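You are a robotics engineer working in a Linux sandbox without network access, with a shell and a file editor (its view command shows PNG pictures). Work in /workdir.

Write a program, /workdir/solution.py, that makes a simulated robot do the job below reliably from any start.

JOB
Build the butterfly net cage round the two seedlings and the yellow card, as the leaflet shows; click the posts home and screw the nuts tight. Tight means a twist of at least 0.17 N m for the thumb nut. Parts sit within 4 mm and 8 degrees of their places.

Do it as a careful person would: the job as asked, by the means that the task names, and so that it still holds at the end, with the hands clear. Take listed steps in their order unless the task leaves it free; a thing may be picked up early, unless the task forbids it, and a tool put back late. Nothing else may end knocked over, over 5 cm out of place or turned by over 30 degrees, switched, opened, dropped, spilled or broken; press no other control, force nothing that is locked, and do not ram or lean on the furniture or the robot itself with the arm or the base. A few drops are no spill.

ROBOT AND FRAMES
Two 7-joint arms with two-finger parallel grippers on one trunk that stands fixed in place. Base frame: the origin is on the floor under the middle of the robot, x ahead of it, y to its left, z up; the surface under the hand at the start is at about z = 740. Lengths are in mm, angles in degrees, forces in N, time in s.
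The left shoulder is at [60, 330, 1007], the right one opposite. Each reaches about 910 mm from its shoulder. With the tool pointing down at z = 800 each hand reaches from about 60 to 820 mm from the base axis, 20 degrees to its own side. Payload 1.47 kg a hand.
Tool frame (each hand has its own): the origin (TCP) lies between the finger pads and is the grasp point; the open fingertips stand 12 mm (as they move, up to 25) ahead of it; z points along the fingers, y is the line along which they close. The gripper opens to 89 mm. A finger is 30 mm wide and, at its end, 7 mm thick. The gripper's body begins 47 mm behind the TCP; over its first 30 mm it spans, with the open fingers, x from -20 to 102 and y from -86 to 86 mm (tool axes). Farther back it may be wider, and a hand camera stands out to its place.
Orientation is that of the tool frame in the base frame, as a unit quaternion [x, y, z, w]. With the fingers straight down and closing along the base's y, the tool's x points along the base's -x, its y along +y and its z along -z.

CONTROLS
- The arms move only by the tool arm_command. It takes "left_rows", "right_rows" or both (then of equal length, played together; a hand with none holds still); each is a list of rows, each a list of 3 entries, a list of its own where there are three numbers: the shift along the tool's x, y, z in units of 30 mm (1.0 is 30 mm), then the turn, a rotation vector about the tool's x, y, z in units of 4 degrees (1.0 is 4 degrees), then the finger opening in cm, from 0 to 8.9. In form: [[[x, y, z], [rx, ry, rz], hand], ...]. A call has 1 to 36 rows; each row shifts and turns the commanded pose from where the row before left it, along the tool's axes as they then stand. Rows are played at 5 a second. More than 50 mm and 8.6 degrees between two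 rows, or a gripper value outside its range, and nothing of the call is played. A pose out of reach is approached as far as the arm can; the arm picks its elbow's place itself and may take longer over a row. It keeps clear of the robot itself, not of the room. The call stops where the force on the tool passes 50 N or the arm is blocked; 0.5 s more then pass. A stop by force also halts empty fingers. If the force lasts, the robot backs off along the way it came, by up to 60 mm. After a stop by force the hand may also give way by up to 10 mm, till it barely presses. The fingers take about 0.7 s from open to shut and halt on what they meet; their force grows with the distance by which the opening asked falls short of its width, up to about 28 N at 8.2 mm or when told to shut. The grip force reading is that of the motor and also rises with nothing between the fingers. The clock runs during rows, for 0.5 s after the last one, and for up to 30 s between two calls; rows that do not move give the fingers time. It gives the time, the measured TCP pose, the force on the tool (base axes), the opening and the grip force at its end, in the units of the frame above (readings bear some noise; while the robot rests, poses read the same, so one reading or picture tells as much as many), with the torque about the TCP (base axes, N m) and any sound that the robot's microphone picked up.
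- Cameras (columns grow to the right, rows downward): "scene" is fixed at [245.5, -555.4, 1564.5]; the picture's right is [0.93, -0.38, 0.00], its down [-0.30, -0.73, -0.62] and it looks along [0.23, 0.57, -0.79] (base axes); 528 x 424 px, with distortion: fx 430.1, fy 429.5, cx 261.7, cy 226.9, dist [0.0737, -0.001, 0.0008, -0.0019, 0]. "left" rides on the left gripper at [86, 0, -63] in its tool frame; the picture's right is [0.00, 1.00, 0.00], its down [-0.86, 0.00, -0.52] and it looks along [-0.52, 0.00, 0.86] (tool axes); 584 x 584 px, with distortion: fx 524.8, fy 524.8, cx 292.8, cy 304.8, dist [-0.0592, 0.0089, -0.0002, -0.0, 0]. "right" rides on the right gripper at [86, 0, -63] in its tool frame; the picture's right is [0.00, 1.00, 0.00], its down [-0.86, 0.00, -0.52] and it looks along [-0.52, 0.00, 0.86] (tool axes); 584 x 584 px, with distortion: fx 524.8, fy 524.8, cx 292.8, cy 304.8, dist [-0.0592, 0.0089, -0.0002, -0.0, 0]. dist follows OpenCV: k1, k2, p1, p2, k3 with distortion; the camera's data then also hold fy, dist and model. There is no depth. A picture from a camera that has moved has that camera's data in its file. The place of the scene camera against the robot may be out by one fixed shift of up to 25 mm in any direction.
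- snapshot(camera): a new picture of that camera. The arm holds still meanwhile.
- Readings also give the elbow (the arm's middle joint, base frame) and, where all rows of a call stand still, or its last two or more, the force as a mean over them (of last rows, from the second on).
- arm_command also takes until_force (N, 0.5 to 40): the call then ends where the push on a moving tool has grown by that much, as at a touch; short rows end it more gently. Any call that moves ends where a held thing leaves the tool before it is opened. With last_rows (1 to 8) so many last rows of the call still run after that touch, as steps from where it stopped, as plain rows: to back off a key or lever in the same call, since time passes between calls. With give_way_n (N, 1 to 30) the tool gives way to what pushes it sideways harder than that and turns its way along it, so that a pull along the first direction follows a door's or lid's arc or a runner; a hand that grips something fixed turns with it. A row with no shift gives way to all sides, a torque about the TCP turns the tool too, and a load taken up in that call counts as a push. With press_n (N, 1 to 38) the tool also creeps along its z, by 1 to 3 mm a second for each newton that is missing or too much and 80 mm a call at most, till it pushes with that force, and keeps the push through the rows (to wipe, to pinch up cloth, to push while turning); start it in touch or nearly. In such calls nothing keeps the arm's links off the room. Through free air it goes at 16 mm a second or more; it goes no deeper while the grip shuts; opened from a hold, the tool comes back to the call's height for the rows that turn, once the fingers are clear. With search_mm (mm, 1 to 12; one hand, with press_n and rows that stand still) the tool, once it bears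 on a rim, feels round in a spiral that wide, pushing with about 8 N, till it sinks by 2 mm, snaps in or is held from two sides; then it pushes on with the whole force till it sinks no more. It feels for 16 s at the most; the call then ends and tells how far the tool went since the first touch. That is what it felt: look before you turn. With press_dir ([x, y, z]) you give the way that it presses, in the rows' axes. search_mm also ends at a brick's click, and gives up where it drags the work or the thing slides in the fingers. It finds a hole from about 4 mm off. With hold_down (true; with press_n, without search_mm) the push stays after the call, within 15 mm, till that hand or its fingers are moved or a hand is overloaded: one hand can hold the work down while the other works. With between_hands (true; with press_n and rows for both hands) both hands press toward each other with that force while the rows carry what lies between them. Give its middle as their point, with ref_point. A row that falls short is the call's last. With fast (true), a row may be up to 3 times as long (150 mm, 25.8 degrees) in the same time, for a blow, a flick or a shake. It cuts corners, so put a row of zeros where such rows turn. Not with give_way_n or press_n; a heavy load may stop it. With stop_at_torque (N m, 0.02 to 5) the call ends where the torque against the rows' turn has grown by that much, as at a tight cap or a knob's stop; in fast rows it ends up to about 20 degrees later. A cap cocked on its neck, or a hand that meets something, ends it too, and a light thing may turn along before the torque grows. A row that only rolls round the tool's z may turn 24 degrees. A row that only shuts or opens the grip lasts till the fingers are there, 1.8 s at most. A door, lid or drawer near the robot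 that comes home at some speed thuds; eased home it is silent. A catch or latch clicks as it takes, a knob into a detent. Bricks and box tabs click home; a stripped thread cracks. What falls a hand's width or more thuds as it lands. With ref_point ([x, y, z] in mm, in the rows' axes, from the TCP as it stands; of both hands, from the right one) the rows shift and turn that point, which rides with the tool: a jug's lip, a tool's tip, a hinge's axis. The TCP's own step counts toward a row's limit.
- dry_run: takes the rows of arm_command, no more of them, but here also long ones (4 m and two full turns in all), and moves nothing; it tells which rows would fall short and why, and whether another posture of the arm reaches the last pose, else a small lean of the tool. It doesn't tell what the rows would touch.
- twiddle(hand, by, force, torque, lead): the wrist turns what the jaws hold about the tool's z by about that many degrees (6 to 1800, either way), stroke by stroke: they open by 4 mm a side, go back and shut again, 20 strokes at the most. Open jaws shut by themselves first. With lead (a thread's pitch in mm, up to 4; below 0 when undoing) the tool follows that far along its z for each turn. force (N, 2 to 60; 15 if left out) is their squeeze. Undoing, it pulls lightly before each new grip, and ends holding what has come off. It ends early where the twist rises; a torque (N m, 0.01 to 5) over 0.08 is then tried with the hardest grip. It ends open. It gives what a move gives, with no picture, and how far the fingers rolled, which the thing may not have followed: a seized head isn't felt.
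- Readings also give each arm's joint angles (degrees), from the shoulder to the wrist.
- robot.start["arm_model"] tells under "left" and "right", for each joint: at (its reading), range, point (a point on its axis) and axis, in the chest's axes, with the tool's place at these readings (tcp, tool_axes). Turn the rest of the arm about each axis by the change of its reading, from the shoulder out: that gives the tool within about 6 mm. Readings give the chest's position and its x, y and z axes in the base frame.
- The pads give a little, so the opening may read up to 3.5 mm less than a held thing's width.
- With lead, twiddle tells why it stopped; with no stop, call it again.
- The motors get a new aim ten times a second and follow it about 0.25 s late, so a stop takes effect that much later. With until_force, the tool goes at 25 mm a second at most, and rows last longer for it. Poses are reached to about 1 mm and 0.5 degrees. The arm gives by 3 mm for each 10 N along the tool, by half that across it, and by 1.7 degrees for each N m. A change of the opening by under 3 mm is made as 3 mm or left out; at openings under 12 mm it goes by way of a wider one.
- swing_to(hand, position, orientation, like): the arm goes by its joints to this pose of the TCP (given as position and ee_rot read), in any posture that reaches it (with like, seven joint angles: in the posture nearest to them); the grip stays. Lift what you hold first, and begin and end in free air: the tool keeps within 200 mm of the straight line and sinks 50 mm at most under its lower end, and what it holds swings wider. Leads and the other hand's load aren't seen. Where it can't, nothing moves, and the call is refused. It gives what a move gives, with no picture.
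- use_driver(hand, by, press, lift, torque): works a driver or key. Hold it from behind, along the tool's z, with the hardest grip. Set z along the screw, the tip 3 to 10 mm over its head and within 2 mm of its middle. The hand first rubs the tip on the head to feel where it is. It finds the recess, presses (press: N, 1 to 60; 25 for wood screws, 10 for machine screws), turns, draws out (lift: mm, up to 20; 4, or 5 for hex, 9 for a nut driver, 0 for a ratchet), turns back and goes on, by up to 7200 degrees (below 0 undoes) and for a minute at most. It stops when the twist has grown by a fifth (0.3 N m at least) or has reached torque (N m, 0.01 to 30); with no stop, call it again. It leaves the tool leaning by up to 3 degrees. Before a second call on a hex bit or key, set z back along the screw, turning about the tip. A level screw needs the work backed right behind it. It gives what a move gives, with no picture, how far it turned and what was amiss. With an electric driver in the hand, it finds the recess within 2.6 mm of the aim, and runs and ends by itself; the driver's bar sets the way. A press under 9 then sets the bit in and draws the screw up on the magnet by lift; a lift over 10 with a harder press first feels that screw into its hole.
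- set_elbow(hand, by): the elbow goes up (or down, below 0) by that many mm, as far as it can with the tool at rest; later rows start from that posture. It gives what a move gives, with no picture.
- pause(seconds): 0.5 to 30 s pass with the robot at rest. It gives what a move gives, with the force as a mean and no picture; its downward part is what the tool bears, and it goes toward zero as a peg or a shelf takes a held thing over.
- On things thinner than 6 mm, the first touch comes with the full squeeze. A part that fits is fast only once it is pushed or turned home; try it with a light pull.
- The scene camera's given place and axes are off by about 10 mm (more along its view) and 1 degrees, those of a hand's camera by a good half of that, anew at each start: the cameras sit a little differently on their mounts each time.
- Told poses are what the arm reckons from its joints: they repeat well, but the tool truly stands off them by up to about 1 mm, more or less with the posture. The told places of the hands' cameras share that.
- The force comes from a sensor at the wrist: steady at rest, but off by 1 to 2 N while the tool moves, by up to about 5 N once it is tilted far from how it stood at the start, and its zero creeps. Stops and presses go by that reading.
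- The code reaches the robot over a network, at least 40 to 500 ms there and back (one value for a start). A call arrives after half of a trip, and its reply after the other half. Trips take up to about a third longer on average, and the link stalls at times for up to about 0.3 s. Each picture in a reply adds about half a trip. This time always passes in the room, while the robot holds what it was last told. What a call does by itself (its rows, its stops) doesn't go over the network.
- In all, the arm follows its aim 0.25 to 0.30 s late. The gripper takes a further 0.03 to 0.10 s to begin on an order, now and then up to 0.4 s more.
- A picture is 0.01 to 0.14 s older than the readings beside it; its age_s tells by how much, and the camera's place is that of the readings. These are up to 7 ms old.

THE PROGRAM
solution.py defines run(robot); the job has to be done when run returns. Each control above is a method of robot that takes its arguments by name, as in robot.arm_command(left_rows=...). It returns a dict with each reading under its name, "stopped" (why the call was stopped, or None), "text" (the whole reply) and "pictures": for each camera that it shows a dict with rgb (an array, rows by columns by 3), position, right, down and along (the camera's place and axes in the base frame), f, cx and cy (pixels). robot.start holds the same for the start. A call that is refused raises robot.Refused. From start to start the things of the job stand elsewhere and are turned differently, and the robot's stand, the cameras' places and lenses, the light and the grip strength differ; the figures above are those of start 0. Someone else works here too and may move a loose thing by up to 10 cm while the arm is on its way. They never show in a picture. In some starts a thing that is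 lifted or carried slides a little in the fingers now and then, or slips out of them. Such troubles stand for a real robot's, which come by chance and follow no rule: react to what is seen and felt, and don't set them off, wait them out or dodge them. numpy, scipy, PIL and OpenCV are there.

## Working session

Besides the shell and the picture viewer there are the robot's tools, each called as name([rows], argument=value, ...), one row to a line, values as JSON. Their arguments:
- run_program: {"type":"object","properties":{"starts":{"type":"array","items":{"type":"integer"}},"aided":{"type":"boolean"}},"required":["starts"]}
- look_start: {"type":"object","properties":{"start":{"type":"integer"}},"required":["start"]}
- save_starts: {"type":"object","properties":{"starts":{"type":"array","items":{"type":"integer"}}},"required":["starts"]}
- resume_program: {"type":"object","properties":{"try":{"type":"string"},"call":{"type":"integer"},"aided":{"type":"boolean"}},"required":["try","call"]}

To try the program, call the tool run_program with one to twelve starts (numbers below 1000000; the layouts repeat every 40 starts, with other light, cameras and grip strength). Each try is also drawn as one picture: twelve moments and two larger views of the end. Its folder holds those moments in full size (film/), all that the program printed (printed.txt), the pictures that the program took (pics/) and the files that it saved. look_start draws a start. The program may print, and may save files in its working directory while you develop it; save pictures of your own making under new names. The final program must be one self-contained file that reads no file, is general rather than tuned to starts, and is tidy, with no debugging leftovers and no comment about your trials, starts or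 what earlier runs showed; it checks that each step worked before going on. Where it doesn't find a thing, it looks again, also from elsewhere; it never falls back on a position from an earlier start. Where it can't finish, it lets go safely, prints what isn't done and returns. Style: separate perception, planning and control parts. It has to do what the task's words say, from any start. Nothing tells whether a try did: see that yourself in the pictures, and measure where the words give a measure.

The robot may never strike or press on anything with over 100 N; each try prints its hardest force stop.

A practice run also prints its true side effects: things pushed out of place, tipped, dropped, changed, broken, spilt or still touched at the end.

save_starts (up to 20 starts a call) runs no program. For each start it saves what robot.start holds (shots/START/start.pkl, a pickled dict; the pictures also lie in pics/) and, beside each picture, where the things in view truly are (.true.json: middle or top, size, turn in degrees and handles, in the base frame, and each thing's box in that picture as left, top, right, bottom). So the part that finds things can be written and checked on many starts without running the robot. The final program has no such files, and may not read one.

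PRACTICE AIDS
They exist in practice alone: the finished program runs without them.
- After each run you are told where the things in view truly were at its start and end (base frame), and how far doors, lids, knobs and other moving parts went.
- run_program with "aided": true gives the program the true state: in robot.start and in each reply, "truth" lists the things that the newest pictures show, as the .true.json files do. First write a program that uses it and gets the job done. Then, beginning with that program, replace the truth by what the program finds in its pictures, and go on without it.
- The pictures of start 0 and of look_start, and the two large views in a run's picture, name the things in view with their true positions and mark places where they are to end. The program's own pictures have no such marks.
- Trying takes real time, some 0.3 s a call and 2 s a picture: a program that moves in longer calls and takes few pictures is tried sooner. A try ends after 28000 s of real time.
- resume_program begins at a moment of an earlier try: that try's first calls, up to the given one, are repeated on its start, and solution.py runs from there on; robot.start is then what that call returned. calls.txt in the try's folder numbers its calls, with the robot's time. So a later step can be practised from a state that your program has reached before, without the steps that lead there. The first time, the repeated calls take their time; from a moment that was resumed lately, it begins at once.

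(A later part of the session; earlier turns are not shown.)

```bash
cd /workdir && ls && wc -l src/*.py && cat build.py && cat src/a_head.py src/b_kit.py
```

```text
build.py
cal_all.py
cals.pkl
dd.py
dev.py
dm.py
ed.py
f.py
kv.py
lib0.py
lib1.py
mkres.py
mont.py
o.txt
o1.txt
o2.txt
p1.py
p2.py
p3.py
p4.py
p5.py
pics
pl.py
reach.py
runs
seg.py
shots
sm.py
solution.py
src
src_bak1
src_bak2
src_bak3
src_bak4
src_bak5
start0
t1.py
t10.py
t11.py
t12.py
t13.py
t14.py
t15.py
t16.py
t17.py
t18.py
t19.py
t2.py
t20.py
t21.py
t22.py
t23.py
t24.py
t25.py
t26.py
t27.py
t28.py
t29.py
t3.py
t30.py
t31.py
t32.py
t33.py
t34.py
t35.py
t36.py
t37.py
t38.py
t39.py
t4.py
t40.py
t41.py
t42.py
t43.py
t44.py
t45.py
t5.py
t6.py
t7.py
t8.py
t9.py
tab.py
tab2.py
ts.py
v
v.png
x1.py
x_b1.py
x_b2.py
x_cfg.py
x_data.py
x_drop.py
x_e1.py
x_e2.py
x_hook.py
x_near.py
x_shallow.py
x_tw.py
   108 src/a_head.py
   298 src/b_kit.py
    95 src/c_0scene.py
   234 src/c_edges.py
    64 src/d_locate.py
   166 src/d_mfind.py
    55 src/d_nheld.py
    60 src/dev_collect.py
    32 src/dev_tail.py
   329 src/e_plan.py
   211 src/f_control.py
   613 src/g_job.py
  2265 total
import os,sys
src=''.join(open('src/'+f).read() for f in sorted(os.listdir('src')) if f[1]=='_')
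if 'final' in sys.argv: src=''.join(l for l in src.splitlines(True) if not l.rstrip().endswith('# dev'))
else: src+=open('src/dev_tail.py').read()+''.join(open(a).read() for a in sys.argv[1:])
compile(src,'solution.py','exec'); open('solution.py','w').write(src); print(len(src.splitlines()),'lines')
"""Build the butterfly net cage round the two seedlings and the yellow card.

The file has six parts: geometry, the kit (shapes and seats), perception (hand cameras),
planning (grasps and paths), control (arms) and the job (the leaflet's steps).
Lengths are in mm, angles in degrees, forces in N. A pose is a 4 x 4 matrix.
"""
import itertools
from contextlib import suppress
from dataclasses import dataclass, field, replace
from functools import cached_property, lru_cache

import cv2
import numpy as np
from scipy import ndimage
from scipy.spatial.transform import Rotation


# ======================================================================================
# Geometry
# ======================================================================================

LAST, DEBUG = {}, False  # dev
UP = np.array([0.0, 0.0, 1.0])
TOOL_DOWN = np.diag([-1.0, 1.0, -1.0, 1.0])


def shift(x=0.0, y=0.0, z=0.0):
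    pose = np.eye(4)
    pose[:3, 3] = x, y, z
    return pose


def turn(x=0.0, y=0.0, z=0.0):
    """The pose of a turn about the origin, given as a rotation vector."""
    pose = np.eye(4)
    pose[:3, :3] = cv2.Rodrigues(np.radians(np.array([x, y, z], float)))[0]
    return pose


def inverse(pose):
    result = np.eye(4)
    result[:3, :3] = pose[:3, :3].T
    result[:3, 3] = -pose[:3, :3].T @ pose[:3, 3]
    return result


def rigid(pose):
    """A pose rid of rounding errors."""
    return shift(*pose[:3, 3]) @ turn(*turn_of(pose))


def apply(pose, points):
    return np.asarray(points, float) @ pose[:3, :3].T + pose[:3, 3]


def place_of(pose):
    return pose[:3, 3]


def turn_of(pose):
    """The rotation vector of a pose."""
    return np.degrees(Rotation.from_matrix(pose[:3, :3]).as_rotvec())


def turned_about(point, rotation, pose):
    """The pose after a turn (rotation vector) about a point."""
    return shift(*point) @ turn(*rotation) @ shift(*-np.asarray(point, float)) @ pose


def heading(vector):
    return np.degrees(np.arctan2(vector[1], vector[0]))


def angle_between(first, second):
    return np.degrees(np.arctan2(np.linalg.norm(np.cross(first, second)), np.dot(first, second)))


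def tilt_of(pose):
    return angle_between(pose[:3, 2], UP)


def wrapped(angle, period=360.0):
    return (angle + period / 2) % period - period / 2


def unit(vectors):
    return vectors / np.maximum(np.linalg.norm(vectors, axis=-1, keepdims=True), 1e-9)


def distance(first, second):
    """How far apart the origins of two poses are."""
    return float(np.linalg.norm(place_of(first) - place_of(second)))


def swing_between(first, second):
    """The rotation vector of the shortest turn from one direction to another."""
    return unit(np.cross(first, second)) * angle_between(first, second)


def attitude(yaw, lean=0.0):
    """A tool pointing down. At yaw 180 its camera is on the +x side; a lean below 0 raises it."""
    return turn(z=yaw) @ turn(y=-lean) @ TOOL_DOWN


def yaw_and_swing(tool):
    """Split a tool's orientation into a yaw about the vertical and a swing away from it."""
    swing = swing_between(-UP, tool[:3, 2])
    return heading((turn(*-swing) @ tool @ TOOL_DOWN)[:3, 0]), swing


# ======================================================================================
# The kit: shapes of the parts and of the hand, and the parts' seats on the base
# ======================================================================================

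def oblong(length, width, x=0.0, y=0.0):
    return np.array([[1, 1], [-1, 1], [-1, -1], [1, -1]]) * [length / 2, width / 2] + [x, y]


def circle(diameter, x=0.0, y=0.0, sides=20):
    angles = np.arange(sides) * 2 * np.pi / sides
    return np.column_stack([np.cos(angles), np.sin(angles)]) * diameter / 2 + [x, y]


def level(ring, z):
    return np.column_stack([ring, np.full(len(ring), float(z))])


class Solid:
    """A convex prism or frustum along z. One without a tint is in the way, but hides nothing."""

    def __init__(self, ring, low, high, tint=None, top_ring=None):
        self.tint = tint
        self.bottom, self.top = level(ring, low), level(ring if top_ring is None else top_ring, high)
        self.corners = np.vstack([self.bottom, self.top])
        self.sides = unit(np.cross(np.roll(self.bottom, -1, 0) - self.bottom, self.top - self.bottom))
        self.planes = np.vstack([np.column_stack([self.sides, -np.sum(self.sides * self.bottom, 1)]),
                                 [0, 0, 1, -high], [0, 0, -1, low]])

    def skin(self, spacing):
        """Points all over the surface."""
        def between(first, second):
            count = int(np.ceil(np.linalg.norm(first - second, axis=-1).max() / spacing)) + 1
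            return np.linspace(first, second, count).reshape(-1, 3)

        faces = []
        for i in range(len(self.sides)):
            count = int(np.ceil(max(np.linalg.norm(ring[i - 1] - ring[i])
                                    for ring in (self.bottom, self.top)) / spacing)) + 1
            low, high = (np.linspace(ring[i - 1], ring[i], count) for ring in (self.bottom, self.top))
            faces += [between(low, high), between(low, self.bottom.mean(0) + 0 * low),
                      between(high, self.top.mean(0) + 0 * high)]
        points = np.vstack(faces)
        return points[np.unique(np.round(points / (0.5 * spacing)), axis=0, return_index=True)[1]]


class Shape:
    """Solids, and edge points that can be found in pictures.

    An edge point shows when just one of its two faces looks at the camera. Its tint names the
    mix of colours that is higher on the inner side of the edge.
    """

    def __init__(self, spacing=4.0):
        self.spacing = spacing
        self.solids = []
        self.edges = np.zeros((0, 5, 3))      # point, tangent, outward, first face, second face
        self.tints = np.zeros(0, dtype=object)
        self.owners = np.zeros(0, dtype=int)

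    @cached_property
    def box(self):
        corners = np.vstack([solid.corners for solid in self.solids])
        low, high = corners.min(0), corners.max(0)
        return Solid(oblong(*(high - low)[:2], *(high + low)[:2] / 2), low[2], high[2])

    @cached_property
    def skin(self):
        return np.vstack([solid.skin(3.0 if np.ptp(solid.corners, axis=0).max() < 50 else 7.0)
                          for solid in self.solids])

    def add_edge(self, start, end, outward, tint, faces=(UP, -UP), owner=-1, trim=1.0):
        start, end = np.asarray(start, float), np.asarray(end, float)
        length = np.linalg.norm(end - start)
        count = max(1, int(round(length / self.spacing)))
        trim = min(trim, length / 4)
        tangent = (end - start) / length
        steps = trim + (np.arange(count) + 0.5) / count * (length - 2 * trim)
        rows = [[start + step * tangent, tangent, outward, *faces] for step in steps]
        self.edges = np.concatenate([self.edges, np.array(rows, float)])
        self.tints = np.concatenate([self.tints, [tint] * count])
        self.owners = np.concatenate([self.owners, [owner] * count])

    def add_solid(self, ring, low, high, tint=None, top_ring=None, outline=""):
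        """Outline says which of the solid's edges are looked for: sides, top, bottom."""
        solid = Solid(ring, low, high, tint, top_ring)
        for i, side in enumerate(solid.sides):
            j = (i + 1) % len(solid.sides)
            for name, start, end, other in (("sides", solid.bottom[j], solid.top[j], solid.sides[j]),
                                            ("top", solid.top[i], solid.top[j], UP),
                                            ("bottom", solid.bottom[i], solid.bottom[j], -UP)):
                if name in outline:
                    self.add_edge(start, end, side + other, tint, (side, other), len(self.solids))
        self.solids.append(solid)
        return self

    def add_patch(self, ring, z, tint, trim=1.0):
        """A hole or a spot of another colour on a level face."""
        points = level(ring, z)
        for start, end in zip(points, np.roll(points, -1, 0)):
            self.add_edge(start, end, unit(np.cross(end - start, UP)), tint, trim=trim)
        return self

    def add_cross_edges(self, length, width, z, tint, outward=1, faces=lambda end: (end, -UP)):
        """Short edges across both ends of a sheet, with points enough to count."""
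        for x, y in itertools.product((-length / 2, length / 2), np.linspace(-0.25, 0.25, 4) * width):
            end = np.array([np.sign(x), 0, 0])
            self.add_edge((x, y - 0.1, z), (x, y + 0.1, z), outward * end - 0.2 * UP, tint, faces(end))
        return self

    def add_strip(self, length, width, z, tint):
        """The narrow top of a sheet."""
        return self.add_cross_edges(length, width, z, tint, faces=lambda end: (UP, -UP)).add_patch(oblong(length, width), z, tint)


ALL_EDGES = "sides top bottom"
CORNERS = [(x, y) for x in (-95.0, 95.0) for y in (-60.0, 60.0)]
BASE_HEIGHT, BOARD_HEIGHT = 18.0, 10.0
SINK = 13.0                       # depth of the slot and the recesses
PEG, POST_BODY, STUD = 11.5, 100.0, 15.5
CARD_HEIGHT, POT_HEIGHT, PANEL_HEIGHT, ROOF_PLATE, KNOB_TOP, NUT_HEIGHT = 78.0, 47.0, 99.0, 4.0, 25.0, 15.0


def base_shape():
    """Origin in the middle of the top face, x along the long side. Parts have theirs at the foot."""
    shape = Shape(4.0).add_solid(oblong(230, 160), -BASE_HEIGHT, 0, "dark")
    top = level(oblong(230, 160), 0)
    for start, end in zip(top, np.roll(top, -1, 0)):
        side = unit(np.cross(end - start, UP))
        shape.add_edge(start, end, side, "dark", (UP, side), 0, trim=10)
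        shape.add_edge(start, end, side, "light", (UP, 0.15 * UP - side), 0, trim=10)
    shape.spacing = 3.0
    for x, y in CORNERS:
        shape.add_patch(oblong(14.4, 14.4, x, y), 0, "dark")
    for x in (-47, 47):
        shape.add_patch(circle(40.7, x, sides=36), 0, "dark")
    return shape.add_patch(oblong(3.9, 46), 0, "dark")


def card_shape(held=False):
    shape = Shape(3.0).add_solid(oblong(45, 3), 4.8, CARD_HEIGHT, "yellow", outline="sides")
    shape.add_solid(oblong(37, 3), 0, 4.8, "yellow", oblong(45, 3)).add_cross_edges(45, 3, 4.8, "yellow")
    if held:
        return shape.add_cross_edges(45, 3, CARD_HEIGHT, "white")
    return shape.add_strip(45, 3, CARD_HEIGHT, "bright")


def seedling_shape():
    shape = Shape(3.0)
    shape.add_solid(circle(34, sides=36), 0, POT_HEIGHT - 4, "clay", circle(48, sides=36), "sides bottom")
    shape.add_solid(circle(51, sides=36), POT_HEIGHT - 4, POT_HEIGHT, "clay", outline="top bottom")
    return shape.add_solid(circle(30, sides=12), 60, 88, None, circle(58, sides=12))


def post_shape():
    shape = Shape(3.0).add_solid(oblong(13.6, 13.6), 0, PEG, "green", outline="sides bottom")
    shape.add_solid(oblong(11, 11), PEG, PEG + POST_BODY, "green")
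    for x, y in oblong(13.8, 13.8):
        shape.add_solid(oblong(8.2, 8.2, x, y), PEG, PEG + POST_BODY, "green", outline=ALL_EDGES)
    return shape.add_solid(circle(6, sides=12), PEG + POST_BODY, PEG + POST_BODY + STUD, "dark")


def panel_shape(length):
    shape = Shape(4.0).add_solid(oblong(length, 4), 0, PANEL_HEIGHT - 8, "white")
    shape.add_solid(oblong(length, 4), PANEL_HEIGHT - 8, PANEL_HEIGHT, "white", oblong(length - 5, 4))
    return shape.add_strip(length - 5, 4, PANEL_HEIGHT, "white")


def held_panel_shape(length):
    """A panel as the hand that holds it sees it: edge on, with the seams of its frame."""
    shape = Shape(4.0).add_solid(oblong(length, 4), 4, PANEL_HEIGHT - 8, "white", outline="sides")
    shape.add_solid(oblong(length, 4), PANEL_HEIGHT - 8, PANEL_HEIGHT, "white", oblong(length - 5, 4), "sides")
    shape.add_patch(oblong(length - 5, 4), PANEL_HEIGHT, "white").add_cross_edges(length, 4, 4, "white")
    for outward in (1, -1):
        shape.add_cross_edges(length - 22.2 + 0.4 * outward, 4, PANEL_HEIGHT, "dark", outward, lambda end: (UP, -UP))
    return shape


def roof_shape():
    shape = Shape(5.0).add_solid(oblong(218, 148), 0, ROOF_PLATE, "white")
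    shape.add_patch(oblong(218, 148), ROOF_PLATE, "white", trim=8)
    for x in (-45.9, 45.9):
        shape.add_patch(oblong(73.3, 95.4, x), ROOF_PLATE, "dark")
    for x, y in CORNERS:
        shape.add_patch(circle(7.5, x, y, sides=10), ROOF_PLATE, "dark")
    return shape.add_solid(circle(24.6), KNOB_TOP - 12, KNOB_TOP, "green", outline="sides top")


def nut_shape():
    shape = Shape(2.0).add_solid(circle(14.6), 0, 4, "dark", outline="sides bottom")
    shape.add_solid(circle(24.3, sides=30), 4, NUT_HEIGHT, "dark", outline=ALL_EDGES)
    for z in (0, NUT_HEIGHT):
        shape.add_patch(circle(6.3, sides=12), z, "dark")
    return shape


def block(ring, low, high):
    return Shape().add_solid(ring, low, high, "dark")


@dataclass(frozen=True, eq=False)
class Look:
    """How a part that stands or lies in some way looks from above."""
    mark: str                   # the colour that gives it away,
    outline: np.ndarray         # the area that has this colour
    height: float               # and that area's height over the ground
    period: float               # the least turn that leaves the outline the same; 0 if round
    poses: tuple                # the part's possible poses, from the ground under the outline
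    hole: np.ndarray = None


@dataclass(frozen=True, eq=False)
class Kind:
    name: str
    shape: Shape
    period: float               # the least turn about its axis that leaves it the same; 0 if round
    middle: float               # the height of its middle
    looks: tuple
    holder: Shape = None        # what it stands in before it is used
    held_shape: Shape = None    # its shape from close by, if more of it shows then


def tumbled(middle, height, tilts):
    """Poses of a part that is tilted in any direction, with its middle at a height."""
    return tuple(shift(z=height) @ turn(z=yaw) @ turn(y=tilt) @ shift(z=-middle)
                 for tilt in tilts for yaw in range(0, 360, 30 if 0 < tilt < 180 else 360))


def panel_kind(name, length):
    look = Look("white", oblong(length - 5, 4), PANEL_HEIGHT, 180, (shift(),))
    return Kind(name, panel_shape(length), 180, 50, (look,), block(oblong(length + 8, 12), 0, 22),
                held_panel_shape(length))


BASE = Kind("base", base_shape(), 180, 0, (Look("wood", oblong(230, 160), BASE_HEIGHT, 180, (shift(z=BASE_HEIGHT),)),))
CARD = Kind("yellow card", card_shape(), 180, 39,
            (Look("yellow", oblong(45, 4), 55, 180, (shift(),)),), block(oblong(53, 11), 0, 22), card_shape(held=True))
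SEEDLING = Kind("seedling", seedling_shape(), 0, 26, (
    Look("clay", circle(52), POT_HEIGHT, 0, (shift(),), circle(44)),
    Look("clay", np.array([[23, 25], [-23, 17], [-23, -17], [23, -25]]), 22, 360,
         (shift(2, 0, 21) @ turn(y=80) @ shift(z=-26),))))
POST = Kind("corner post", post_shape(), 90, 62, (
    Look("green", oblong(22, 22), PEG + POST_BODY, 90, (shift(z=1),)),
    Look("green", oblong(POST_BODY + 4, 22), 18, 180,
         tuple(shift(z=11) @ turn(z=yaw) @ turn(y=90) @ shift(z=-60) for yaw in (0, 180)))), block(oblong(25, 25), -1, 15))
PANELS = SHORT_PANEL, LONG_PANEL = panel_kind("short panel", 108), panel_kind("long panel", 178)
ROOF = Kind("roof", roof_shape(), 180, 2, (Look("white", oblong(218, 148), 12, 180, (shift(z=8), shift()), oblong(165, 95)),),
            block(oblong(12, 174, 68), -8, 0).add_solid(oblong(12, 174, -68), -8, 0, "dark"))
NUT = Kind("thumb nut", nut_shape(), 0, 9,
           (Look("grey", circle(23), 11, 0, (shift(), *tumbled(9, 10, (25, 55, 90, 135, 180)))),))

LEAFLET = [                     # what goes where on the base, in the order of the leaflet's steps
    (CARD, [shift(z=-SINK) @ turn(z=90)]),
    (SEEDLING, [shift(x, 0, -SINK) for x in (-47, 47)]),
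    (POST, [shift(x, y, -PEG) for x, y in CORNERS]),
    (SHORT_PANEL, [shift(x) @ turn(z=90) for x in (-95, 95)]),
    (LONG_PANEL, [shift(0, y) for y in (-60, 60)]),
    (ROOF, [shift(z=POST_BODY)]),
    (NUT, [shift(x, y, POST_BODY + ROOF_PLATE) for x, y in CORNERS]),
]


def tip_depth(opening):
    """How far the fingertips stand ahead of the TCP."""
    return np.sqrt(55.0 ** 2 - (opening / 2 - 9) ** 2) - 29.6


@lru_cache(maxsize=None)
def hand_shape(opening):
    """The hand in the tool's frame, at an opening in whole mm."""
    shape, tip = Shape(), tip_depth(opening)
    for side in (1, -1):
        def across(length, inner, outer):
            return oblong(length, outer - inner, 0, side * (opening + inner + outer) / 2)

        shape.add_solid(across(32, 0, 7), tip - 4, tip, "dark", across(26, 0, 7))
        shape.add_solid(across(32, 0, 7), tip - 48, tip - 4, "dark")
        shape.add_solid(across(15, 7, 15), tip - 48, tip - 9, "dark")
        shape.add_solid(across(36, 0, 43), tip - 72, tip - 42, "dark", across(32, 0, 20))
    shape.add_solid(oblong(36, 86 + opening), -77, -47)
    shape.add_solid(oblong(70, 94), -220, -47)
    shape.add_solid(oblong(70, 60, 68), -100, -47)
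    return shape.add_solid(oblong(24, 60, -42), -125, -78)


def finger_outline(opening):
    """The edges of half-open fingers that the hand's own camera sees."""
    shape = Shape(1.0)
    for side in (1, -1):
        def point(x, y, z):
            return x, side * (opening / 2 + y), tip_depth(opening) + z

        shape.add_edge(point(15.45, 2, -2.2), point(15.45, 6.6, -2.2), UP, "dark", trim=0.5)
        shape.add_edge(point(15.95, 6.91, -6.66), point(15.95, 6.91, -17.66), (0, side, 0), "dark")
        shape.add_edge(point(5.5, 10.9, -9.31), point(5.5, 13.1, -9.31), UP, "dark", trim=0.5)
        shape.add_edge(point(7.23, 14.13, -14.66), point(7.23, 14.13, -32.66), (0, side, 0), "dark")
    return shape
```

```bash
cd /workdir && cat src/c_0scene.py src/c_edges.py src/d_locate.py
```

```text
# ======================================================================================
# The scene: what is known of the things on the table
# ======================================================================================

CELL, MAP_CORNER, MAP_SIZE = 2.0, np.array([100.0, -750.0]), (460, 760)     # maps are seen from above


def cells(points):
    """Column and row of points on a map."""
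    return (np.asarray(points)[..., :2] - MAP_CORNER) / CELL


def blank_map(value=0.0):
    return np.full(MAP_SIZE[::-1], value, np.float32)


def paint(chart, points, value):
    cv2.fillConvexPoly(chart, cv2.convexHull(np.int32(np.round(cells(points) * 16))), float(value), shift=4)


def inside(corners, point):
    """How far inside an outline a point lies, seen from above."""
    return cv2.pointPolygonTest(np.float32(corners[:, :2]), (float(point[0]), float(point[1])), True)


def disc(radius):
    size = 2 * int(round(radius / CELL)) + 1
    return cv2.getStructuringElement(cv2.MORPH_ELLIPSE, (size, size))


@dataclass(eq=False)
class Part:
    kind: Kind
    pose: np.ndarray

    @property
    def middle(self):
        return apply(self.pose, [0, 0, self.kind.middle])


@dataclass
class Scene:
    base: np.ndarray
    board: np.ndarray = None                        # the corners of its top
    holders: list = field(default_factory=list)     # (shape, pose)
    loose: list = field(default_factory=list)       # parts that are still to be used
    built: list = field(default_factory=list)       # (kind, seat on the base)

    @property
    def board_height(self):
        return self.board[0, 2]

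    def cage_top(self):
        """The corners of the level on the cage that a part can lie on."""
        if any(kind is ROOF for kind, _ in self.built):
            return apply(self.base, level(oblong(218, 148), POST_BODY + ROOF_PLATE))
        return apply(self.base, level(oblong(230, 160), 0))

    def ground(self, point):
        if inside(self.cage_top(), point) > 0:
            return self.cage_top()[0, 2]
        return self.board_height - (BOARD_HEIGHT if inside(self.board, point) < 0 else 0)

    def cage(self):
        return [(BASE.shape, self.base)] + [(kind.shape, self.base @ seat) for kind, seat in self.built]

    def around_cage(self, without=None):
        return self.holders + [(part.kind.shape, part.pose) for part in self.loose if part is not without]

    def things(self, without=None):
        return self.cage() + self.around_cage(without)

    def is_taken(self, part):
        """Whether a part would pass through one that is known."""
        for other in self.loose:
            points = apply(inverse(other.pose) @ part.pose, part.kind.shape.skin)
            for solid in other.kind.shape.solids:
                if solid.tint and np.any(np.max(points @ solid.planes[:, :3].T + solid.planes[:, 3], 1) < -1.5):
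                    return True
        return False

    def free_levels(self, margin):
        """The heights at which parts may lie, each with a map of where: round the cage and on it."""
        around, on_cage = blank_map(), blank_map()
        paint(around, self.board, 1)
        around = cv2.dilate(around, disc(margin))
        paint(on_cage, self.cage_top(), 1)
        for chart, height in ((around, self.board_height), (on_cage, self.cage_top()[0, 2])):
            for shape, pose in replace(self, holders=[]).things():
                for corners in (apply(pose, solid.corners) for solid in shape.solids if solid.tint):
                    if chart is around or corners[:, 2].max() > height + 9:
                        paint(chart, corners, 0)
            yield height, chart


# ======================================================================================
# Perception
# ======================================================================================

BASE_COLOUR = np.array([0.80, 0.66, 0.68])      # colours are scaled so that bare board is white
TINTS = {                                       # mixes of red, green and blue that bring out edges
    "dark": lambda r, g, b: -0.33 * r - 0.55 * g - 0.12 * b,
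    "light": lambda r, g, b: 0.33 * r + 0.55 * g + 0.12 * b,
    "bright": lambda r, g, b: np.maximum(g, b),
    "green": lambda r, g, b: -0.9 * r + 0.15 * g,
    "clay": lambda r, g, b: r - 1.2 * g,
    "white": lambda r, g, b: -0.45 * r + 0.2 * g + 0.7 * b,
    "yellow": lambda r, g, b: -0.45 * r + 1.2 * g - 0.55 * b,
}
MARKS = {                                       # how far a colour is that of a kind of thing, 0 to 1
    "wood": lambda r, g, b: ramp(g / r, 1.15, 0.65),
    "board": lambda r, g, b: ramp(abs(g / r - 1.02), 0.13, 0.08) * ramp(b / g, 1.27, 1.17) * ramp(g, 0.45, 0.6),
    "yellow": lambda r, g, b: ramp(b / g, 0.92, 0.7) * ramp(g / r, 0.85, 0.95) * ramp(g, 0.5, 0.7),
    "clay": lambda r, g, b: ramp(g / r, 0.82, 0.68),
    "green": lambda r, g, b: ramp(g / r, 1.3, 1.65),
    "white": lambda r, g, b: ramp(b, 1.2, 1.55),
    "grey": lambda r, g, b: ramp(g, 0.6, 0.4) * ramp(b / g, 0.95, 1.1),
}
EDGE_SLOPE = 0.012                              # the weakest change of tint per pixel at an edge
AIM_ERROR = 0.06                                # how far views from different postures disagree


def ramp(values, nought, one):
    return np.clip((values - nought) / (one - nought), 0, 1)


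class Eye:
    """What is known of one hand's camera: its true place on the hand and its colour cast."""

    def __init__(self, picture, tool):
        self.told_mount = inverse(tool) @ told_camera(picture)
        self.mount = self.told_mount
        self.white = np.array([190.0, 150.0, 96.0])


def told_camera(picture):
    pose = shift(*picture["position"])
    axes = np.column_stack([picture["right"], picture["down"], picture["along"]])
    pose[:3, :3] = Rotation.from_matrix(axes).as_matrix()
    return pose


class View:
    """One picture of a hand's camera."""

    def __init__(self, picture, eye, position, opening):
        self.eye, self.opening = eye, opening
        self.rgb = np.asarray(picture["rgb"], np.uint8)
        self.tool = told_camera(picture) @ inverse(eye.told_mount)
        self.tool[:3, 3] = position
        self.focal = np.array([picture["f"], picture.get("fy", picture["f"])])
        self.centre = np.array([picture["cx"], picture["cy"]])
        self.lens = np.array(picture.get("dist", np.zeros(5)), float)
        self.size = np.array(self.rgb.shape[1::-1])
        self._kept = {}

    @property
    def camera(self):
        return self.tool @ self.eye.mount

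    def pixels(self, points):
        """Where points in the camera's frame lie in the picture (far off, if out of sight)."""
        depth = np.maximum(points[..., 2], 1e-3)
        x, y = np.clip(points[..., 0] / depth, -1.2, 1.2), np.clip(points[..., 1] / depth, -1.2, 1.2)
        k1, k2, p1, p2, k3 = self.lens
        square = x * x + y * y
        scale = 1 + square * (k1 + square * (k2 + square * k3))
        bent = np.stack([x * scale + 2 * p1 * x * y + p2 * (square + 2 * x * x),
                         y * scale + 2 * p2 * x * y + p1 * (square + 2 * y * y)], -1)
        return bent * self.focal + self.centre

    def project(self, points):
        return self.pixels(apply(inverse(self.camera), points))

    def shows(self, pixels, border=4):
        return np.all((pixels >= border) & (pixels <= self.size - 1 - border), -1)

    def _keep(self, key, make):
        key = (key, *self.eye.white)
        if key not in self._kept:
            self._kept[key] = make()
        return self._kept[key]

    def colours(self):
        return self.rgb.astype(np.float32) / self.eye.white.astype(np.float32)

    def tinted(self, tint):
        return self._keep(TINTS[tint], lambda: TINTS[tint](*cv2.split(self.colours())))

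    def marked(self, mark):
        return self._keep(MARKS[mark], lambda: MARKS[mark](*cv2.split(cv2.GaussianBlur(self.colours(), (3, 3), 0.6) + 0.01)))

    def unhidden(self):
        """1 where the picture shows the room, 0 where it shows the fingers."""
        mask = np.ones(self.rgb.shape[:2], np.float32)
        for solid in hand_shape(round(self.opening)).solids:
            if solid.tint:
                hull = cv2.convexHull(np.int32(self.pixels(apply(inverse(self.eye.mount), solid.corners))))
                cv2.fillConvexPoly(mask, hull, 0)
        return cv2.erode(mask, np.ones((9, 9)))


def sample(image, pixels, outside=0.0):
    """The image's values at an array of pixel positions."""
    flat = np.asarray(pixels, np.float32).reshape(-1, 2)
    padded = np.zeros((-(-len(flat) // 1024) * 1024 or 1024, 2), np.float32)
    padded[:len(flat)] = flat
    values = cv2.remap(image, padded.reshape(-1, 1024, 2), None, cv2.INTER_LINEAR, borderValue=outside)
    return values.reshape(-1, *image.shape[2:])[:len(flat)].reshape(pixels.shape[:-1] + image.shape[2:])


def crosses(solid, points, eye, grow, behind):
    """Which sight lines from the eye to the points (or on behind them) meet a solid."""
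    planes = solid.planes
    at_point = points @ planes[:, :3].T + planes[:, 3] - grow
    change = planes[:, :3] @ eye + planes[:, 3] - grow - at_point
    meet = -at_point / np.where(np.abs(change) < 1e-9, 1e-9, change)
    enter = np.where(change <= -1e-9, meet, -np.inf).max(1)
    leave = np.where(change > -1e-9, meet, np.inf).min(1)
    return np.maximum(enter, -2.0 if behind else 0.0) < np.minimum(leave, 1.0)


def showing_edges(view, shape, seen_at, others):
    """Indices of a shape's edge points that a view shows; poses are in the camera's frame."""
    eye = place_of(inverse(seen_at))
    points = shape.edges[:, 0]
    facing = np.einsum("nkj,nj->nk", shape.edges[:, 3:], eye - points) > 0
    index = np.flatnonzero((facing[:, 0] != facing[:, 1]) & view.shows(view.pixels(apply(seen_at, points))))
    for number, solid in enumerate(shape.solids):
        if solid.tint:
            owners = shape.owners[index]
            hidden = crosses(solid, points[index], eye, -0.2, False)
            blends = crosses(solid, points[index], eye, 0.5, True) & (shape.tints[index] == solid.tint)
            index = index[~((hidden | blends) & (owners != number) & (owners >= 0) | hidden & (owners < 0))]
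    for other, other_at in others:
        other_eye = place_of(inverse(other_at))
        local = apply(inverse(other_at) @ seen_at, points)
        local += 3 * unit(other_eye - local)
        if crosses(other.box, local[index], other_eye, 1.0, False).any():
            for solid in other.solids:
                if solid.tint:
                    index = index[~crosses(solid, local[index], other_eye, 1.0, False)]
    return index


class Trace:
    """The edge points of one shape in one view, and the edges found near them."""

    def __init__(self, view, shape, seen_at, others=()):
        index = showing_edges(view, shape, seen_at, others)
        self.view, self.points, self.tints = view, shape.edges[index, 0], shape.tints[index]
        self.pixels = self.project(seen_at)
        along, outward = (view.pixels(apply(seen_at, self.points + 0.1 * shape.edges[index, k])) - self.pixels
                          for k in (1, 2))
        self.along = unit(along)
        self.weight = np.linalg.norm(along, axis=1) * apply(seen_at, self.points)[:, 2] / (0.1 * view.focal[0])
        across = self.along[:, ::-1] * [1, -1]
        self.across = across * np.sign(np.sum(across * outward, 1))[:, None]
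        self.found = self.strength = None

    def project(self, seen_at):
        return self.view.pixels(apply(seen_at, self.points))

    def tint_at(self, pixels):
        """Each edge point's own tint at pixel positions that are listed point by point."""
        values = np.zeros(pixels.shape[:-1], np.float32)
        for tint in set(self.tints):
            values[self.tints == tint] = sample(self.view.tinted(tint), pixels[self.tints == tint])
        return values

    def contrast(self, pixels, gap):
        """How much contrast the edges meet in all, for each of several sets of pixel positions."""
        gap = gap * self.across[:, None, :]
        return self.weight @ np.tanh((self.tint_at(pixels - gap) - self.tint_at(pixels + gap)) / 0.25)

    def search(self, reach):
        """Find the edge across each point, within so many pixels."""
        steps = np.arange(-reach - 3, reach + 3.1, 0.5)
        line = self.pixels[:, None, :] + steps[:, None] * self.across[:, None, :]
        profile = np.mean([self.tint_at(line + k * self.along[:, None, :]) for k in (-1, 0, 1)], 0)
        fall = -2 * ndimage.gaussian_filter1d(profile, 1.5, axis=1, order=1, mode="nearest")
        middle, before, after = fall[:, 1:-1], fall[:, :-2], fall[:, 2:]
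        peaks = (middle >= before) & (middle > after) & (np.abs(steps[1:-1]) <= reach)
        best = np.argmax(np.where(peaks, middle, 0) * np.exp(-(steps[1:-1] / reach) ** 2), 1)
        peaks, middle, before, after = (v[np.arange(len(best)), best] for v in (peaks, middle, before, after))
        offset = steps[best + 1] + 0.25 * (after - before) / np.maximum(2 * middle - before - after, 1e-9)
        self.found = self.pixels + np.where(peaks, offset, 0)[:, None] * self.across
        self.strength = np.where(peaks, middle, 0)
        return self

    def misses(self, seen_at):
        return np.sum((self.found - self.project(seen_at)) * self.across, 1)


def nudge(values):
    """A small pose from three shifts and three turns."""
    return shift(*values[:3]) @ turn(*values[3:])


def adjust(pairs, seen_at, spread, start=None, reaches=(4, 3, 2, 2)):
    """Fit unknowns so that shapes lie on the edges in their views.

    pairs lists (view, shape, other shapes); seen_at gives the shapes' poses in their cameras for
    values of the unknowns, which are expected within spread of 0. Returns the values, the traces
    and each edge point's remaining miss in pixels (large where no edge was found).
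    """
    spread = np.asarray(spread, float)
    free = np.flatnonzero(spread)
    values = np.zeros(len(spread)) if start is None else np.array(start, float)

    def misses(at):
        return np.concatenate([trace.misses(pose) for trace, pose in zip(traces, seen_at(at))])

    for reach in reaches:
        traces = [Trace(view, shape, pose, others).search(reach)
                  for (view, shape, others), pose in zip(pairs, seen_at(values))]
        trust = np.clip(np.concatenate([trace.strength for trace in traces]) / EDGE_SLOPE - 1, 0, 2) / 2
        trust *= np.concatenate([trace.weight for trace in traces])
        miss = misses(values)
        slopes = np.column_stack([(miss - misses(values + 0.02 * np.eye(len(spread))[k])) / 0.02 for k in free])
        step = np.zeros(len(free))
        for width in (reach, reach / 2, reach / 4, reach / 4):
            weight = trust / (1 + ((miss - slopes @ step) / width) ** 2) ** 2
            step = np.linalg.solve(slopes.T @ (slopes * weight[:, None]) + np.diag(spread[free] ** -2),
                                   slopes.T @ (weight * miss) - values[free] * spread[free] ** -2)
        values[free] += step
    return values, traces, np.where(trust > 0, misses(values), 99.0)


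@dataclass
class Fit:
    """How well shapes lie on the edges in some views after they were moved."""
    move: np.ndarray
    matched: float
    looked_for: float
    weakest: float              # the share that is matched of the edges that run in the worst direction

    @property
    def share(self):
        return self.matched / max(self.looked_for, 1)

    @property
    def score(self):
        return (self.share + self.weakest) / 2


def fit_shapes(members, views, frame, spread, others=(), reaches=(6, 4, 3, 2)):
    """Move (shape, pose) members as one onto their edges; spread is given in a frame's axes."""
    cameras, frame = [inverse(view.camera) for view in views], rigid(frame)
    pairs = []
    for view, camera in zip(views, cameras):
        around = [*members, *others, (hand_shape(round(view.opening)), view.tool)]
        around = [(shape, camera @ pose) for shape, pose in around]
        pairs += [(view, shape, around[:i] + around[i + 1:]) for i, (shape, _) in enumerate(members)]

    def move(values):
        return frame @ nudge(values[:6]) @ inverse(frame)

    def seen_at(values):
        moved = move(values)
        return [turn(*aim, 0) @ camera @ moved @ pose
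                for camera, aim in zip(cameras, values[6:].reshape(-1, 2)) for _, pose in members]

    aims = [AIM_ERROR if len(views) > 1 else 0] * 2 * len(views)
    values, traces, misses = adjust(pairs, seen_at, [*spread, *aims], reaches=reaches)
    weights = np.concatenate([trace.weight for trace in traces])
    LAST.update(traces=traces, misses=misses, seen=seen_at(values), values=values)  # dev
    matched = weights * (np.abs(misses) < 1.2)
    facing = (np.vstack([trace.across for trace in traces]) @ circle(2, sides=24).T) ** 4
    return Fit(move(values), matched.sum(), weights.sum(), np.min((matched @ facing + 1) / (weights @ facing + 2)))


def likeliest(shape, views, poses, offsets, count):
    """Of all poses moved by all offsets, those whose edges meet the most contrast."""
    scored = []
    for pose in poses:
        total, number = np.zeros(len(offsets)), 0
        for view in views:
            camera = inverse(view.camera)
            trace = Trace(view, shape, camera @ pose, [(hand_shape(round(view.opening)), camera @ view.tool)])
            if len(trace.points):
                pixels = view.project(apply(pose, trace.points)[:, None, :] + offsets)
                total += trace.contrast(pixels, max(2.0, view.focal[0] / np.linalg.norm(place_of(camera @ pose))))
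                number += trace.weight.sum()
        scored.append((total.max() / (number + 10), shift(*offsets[total.argmax()]) @ pose))
    return [pose for _, pose in sorted(scored, key=lambda entry: -entry[0])[:count]]


def grid(x, y, z, step=2.0):
    """Offsets within so many mm along each axis."""
    return np.array(list(itertools.product(*(step * np.arange(-(r // step), r // step + 1) for r in (x, y, z)))))
```

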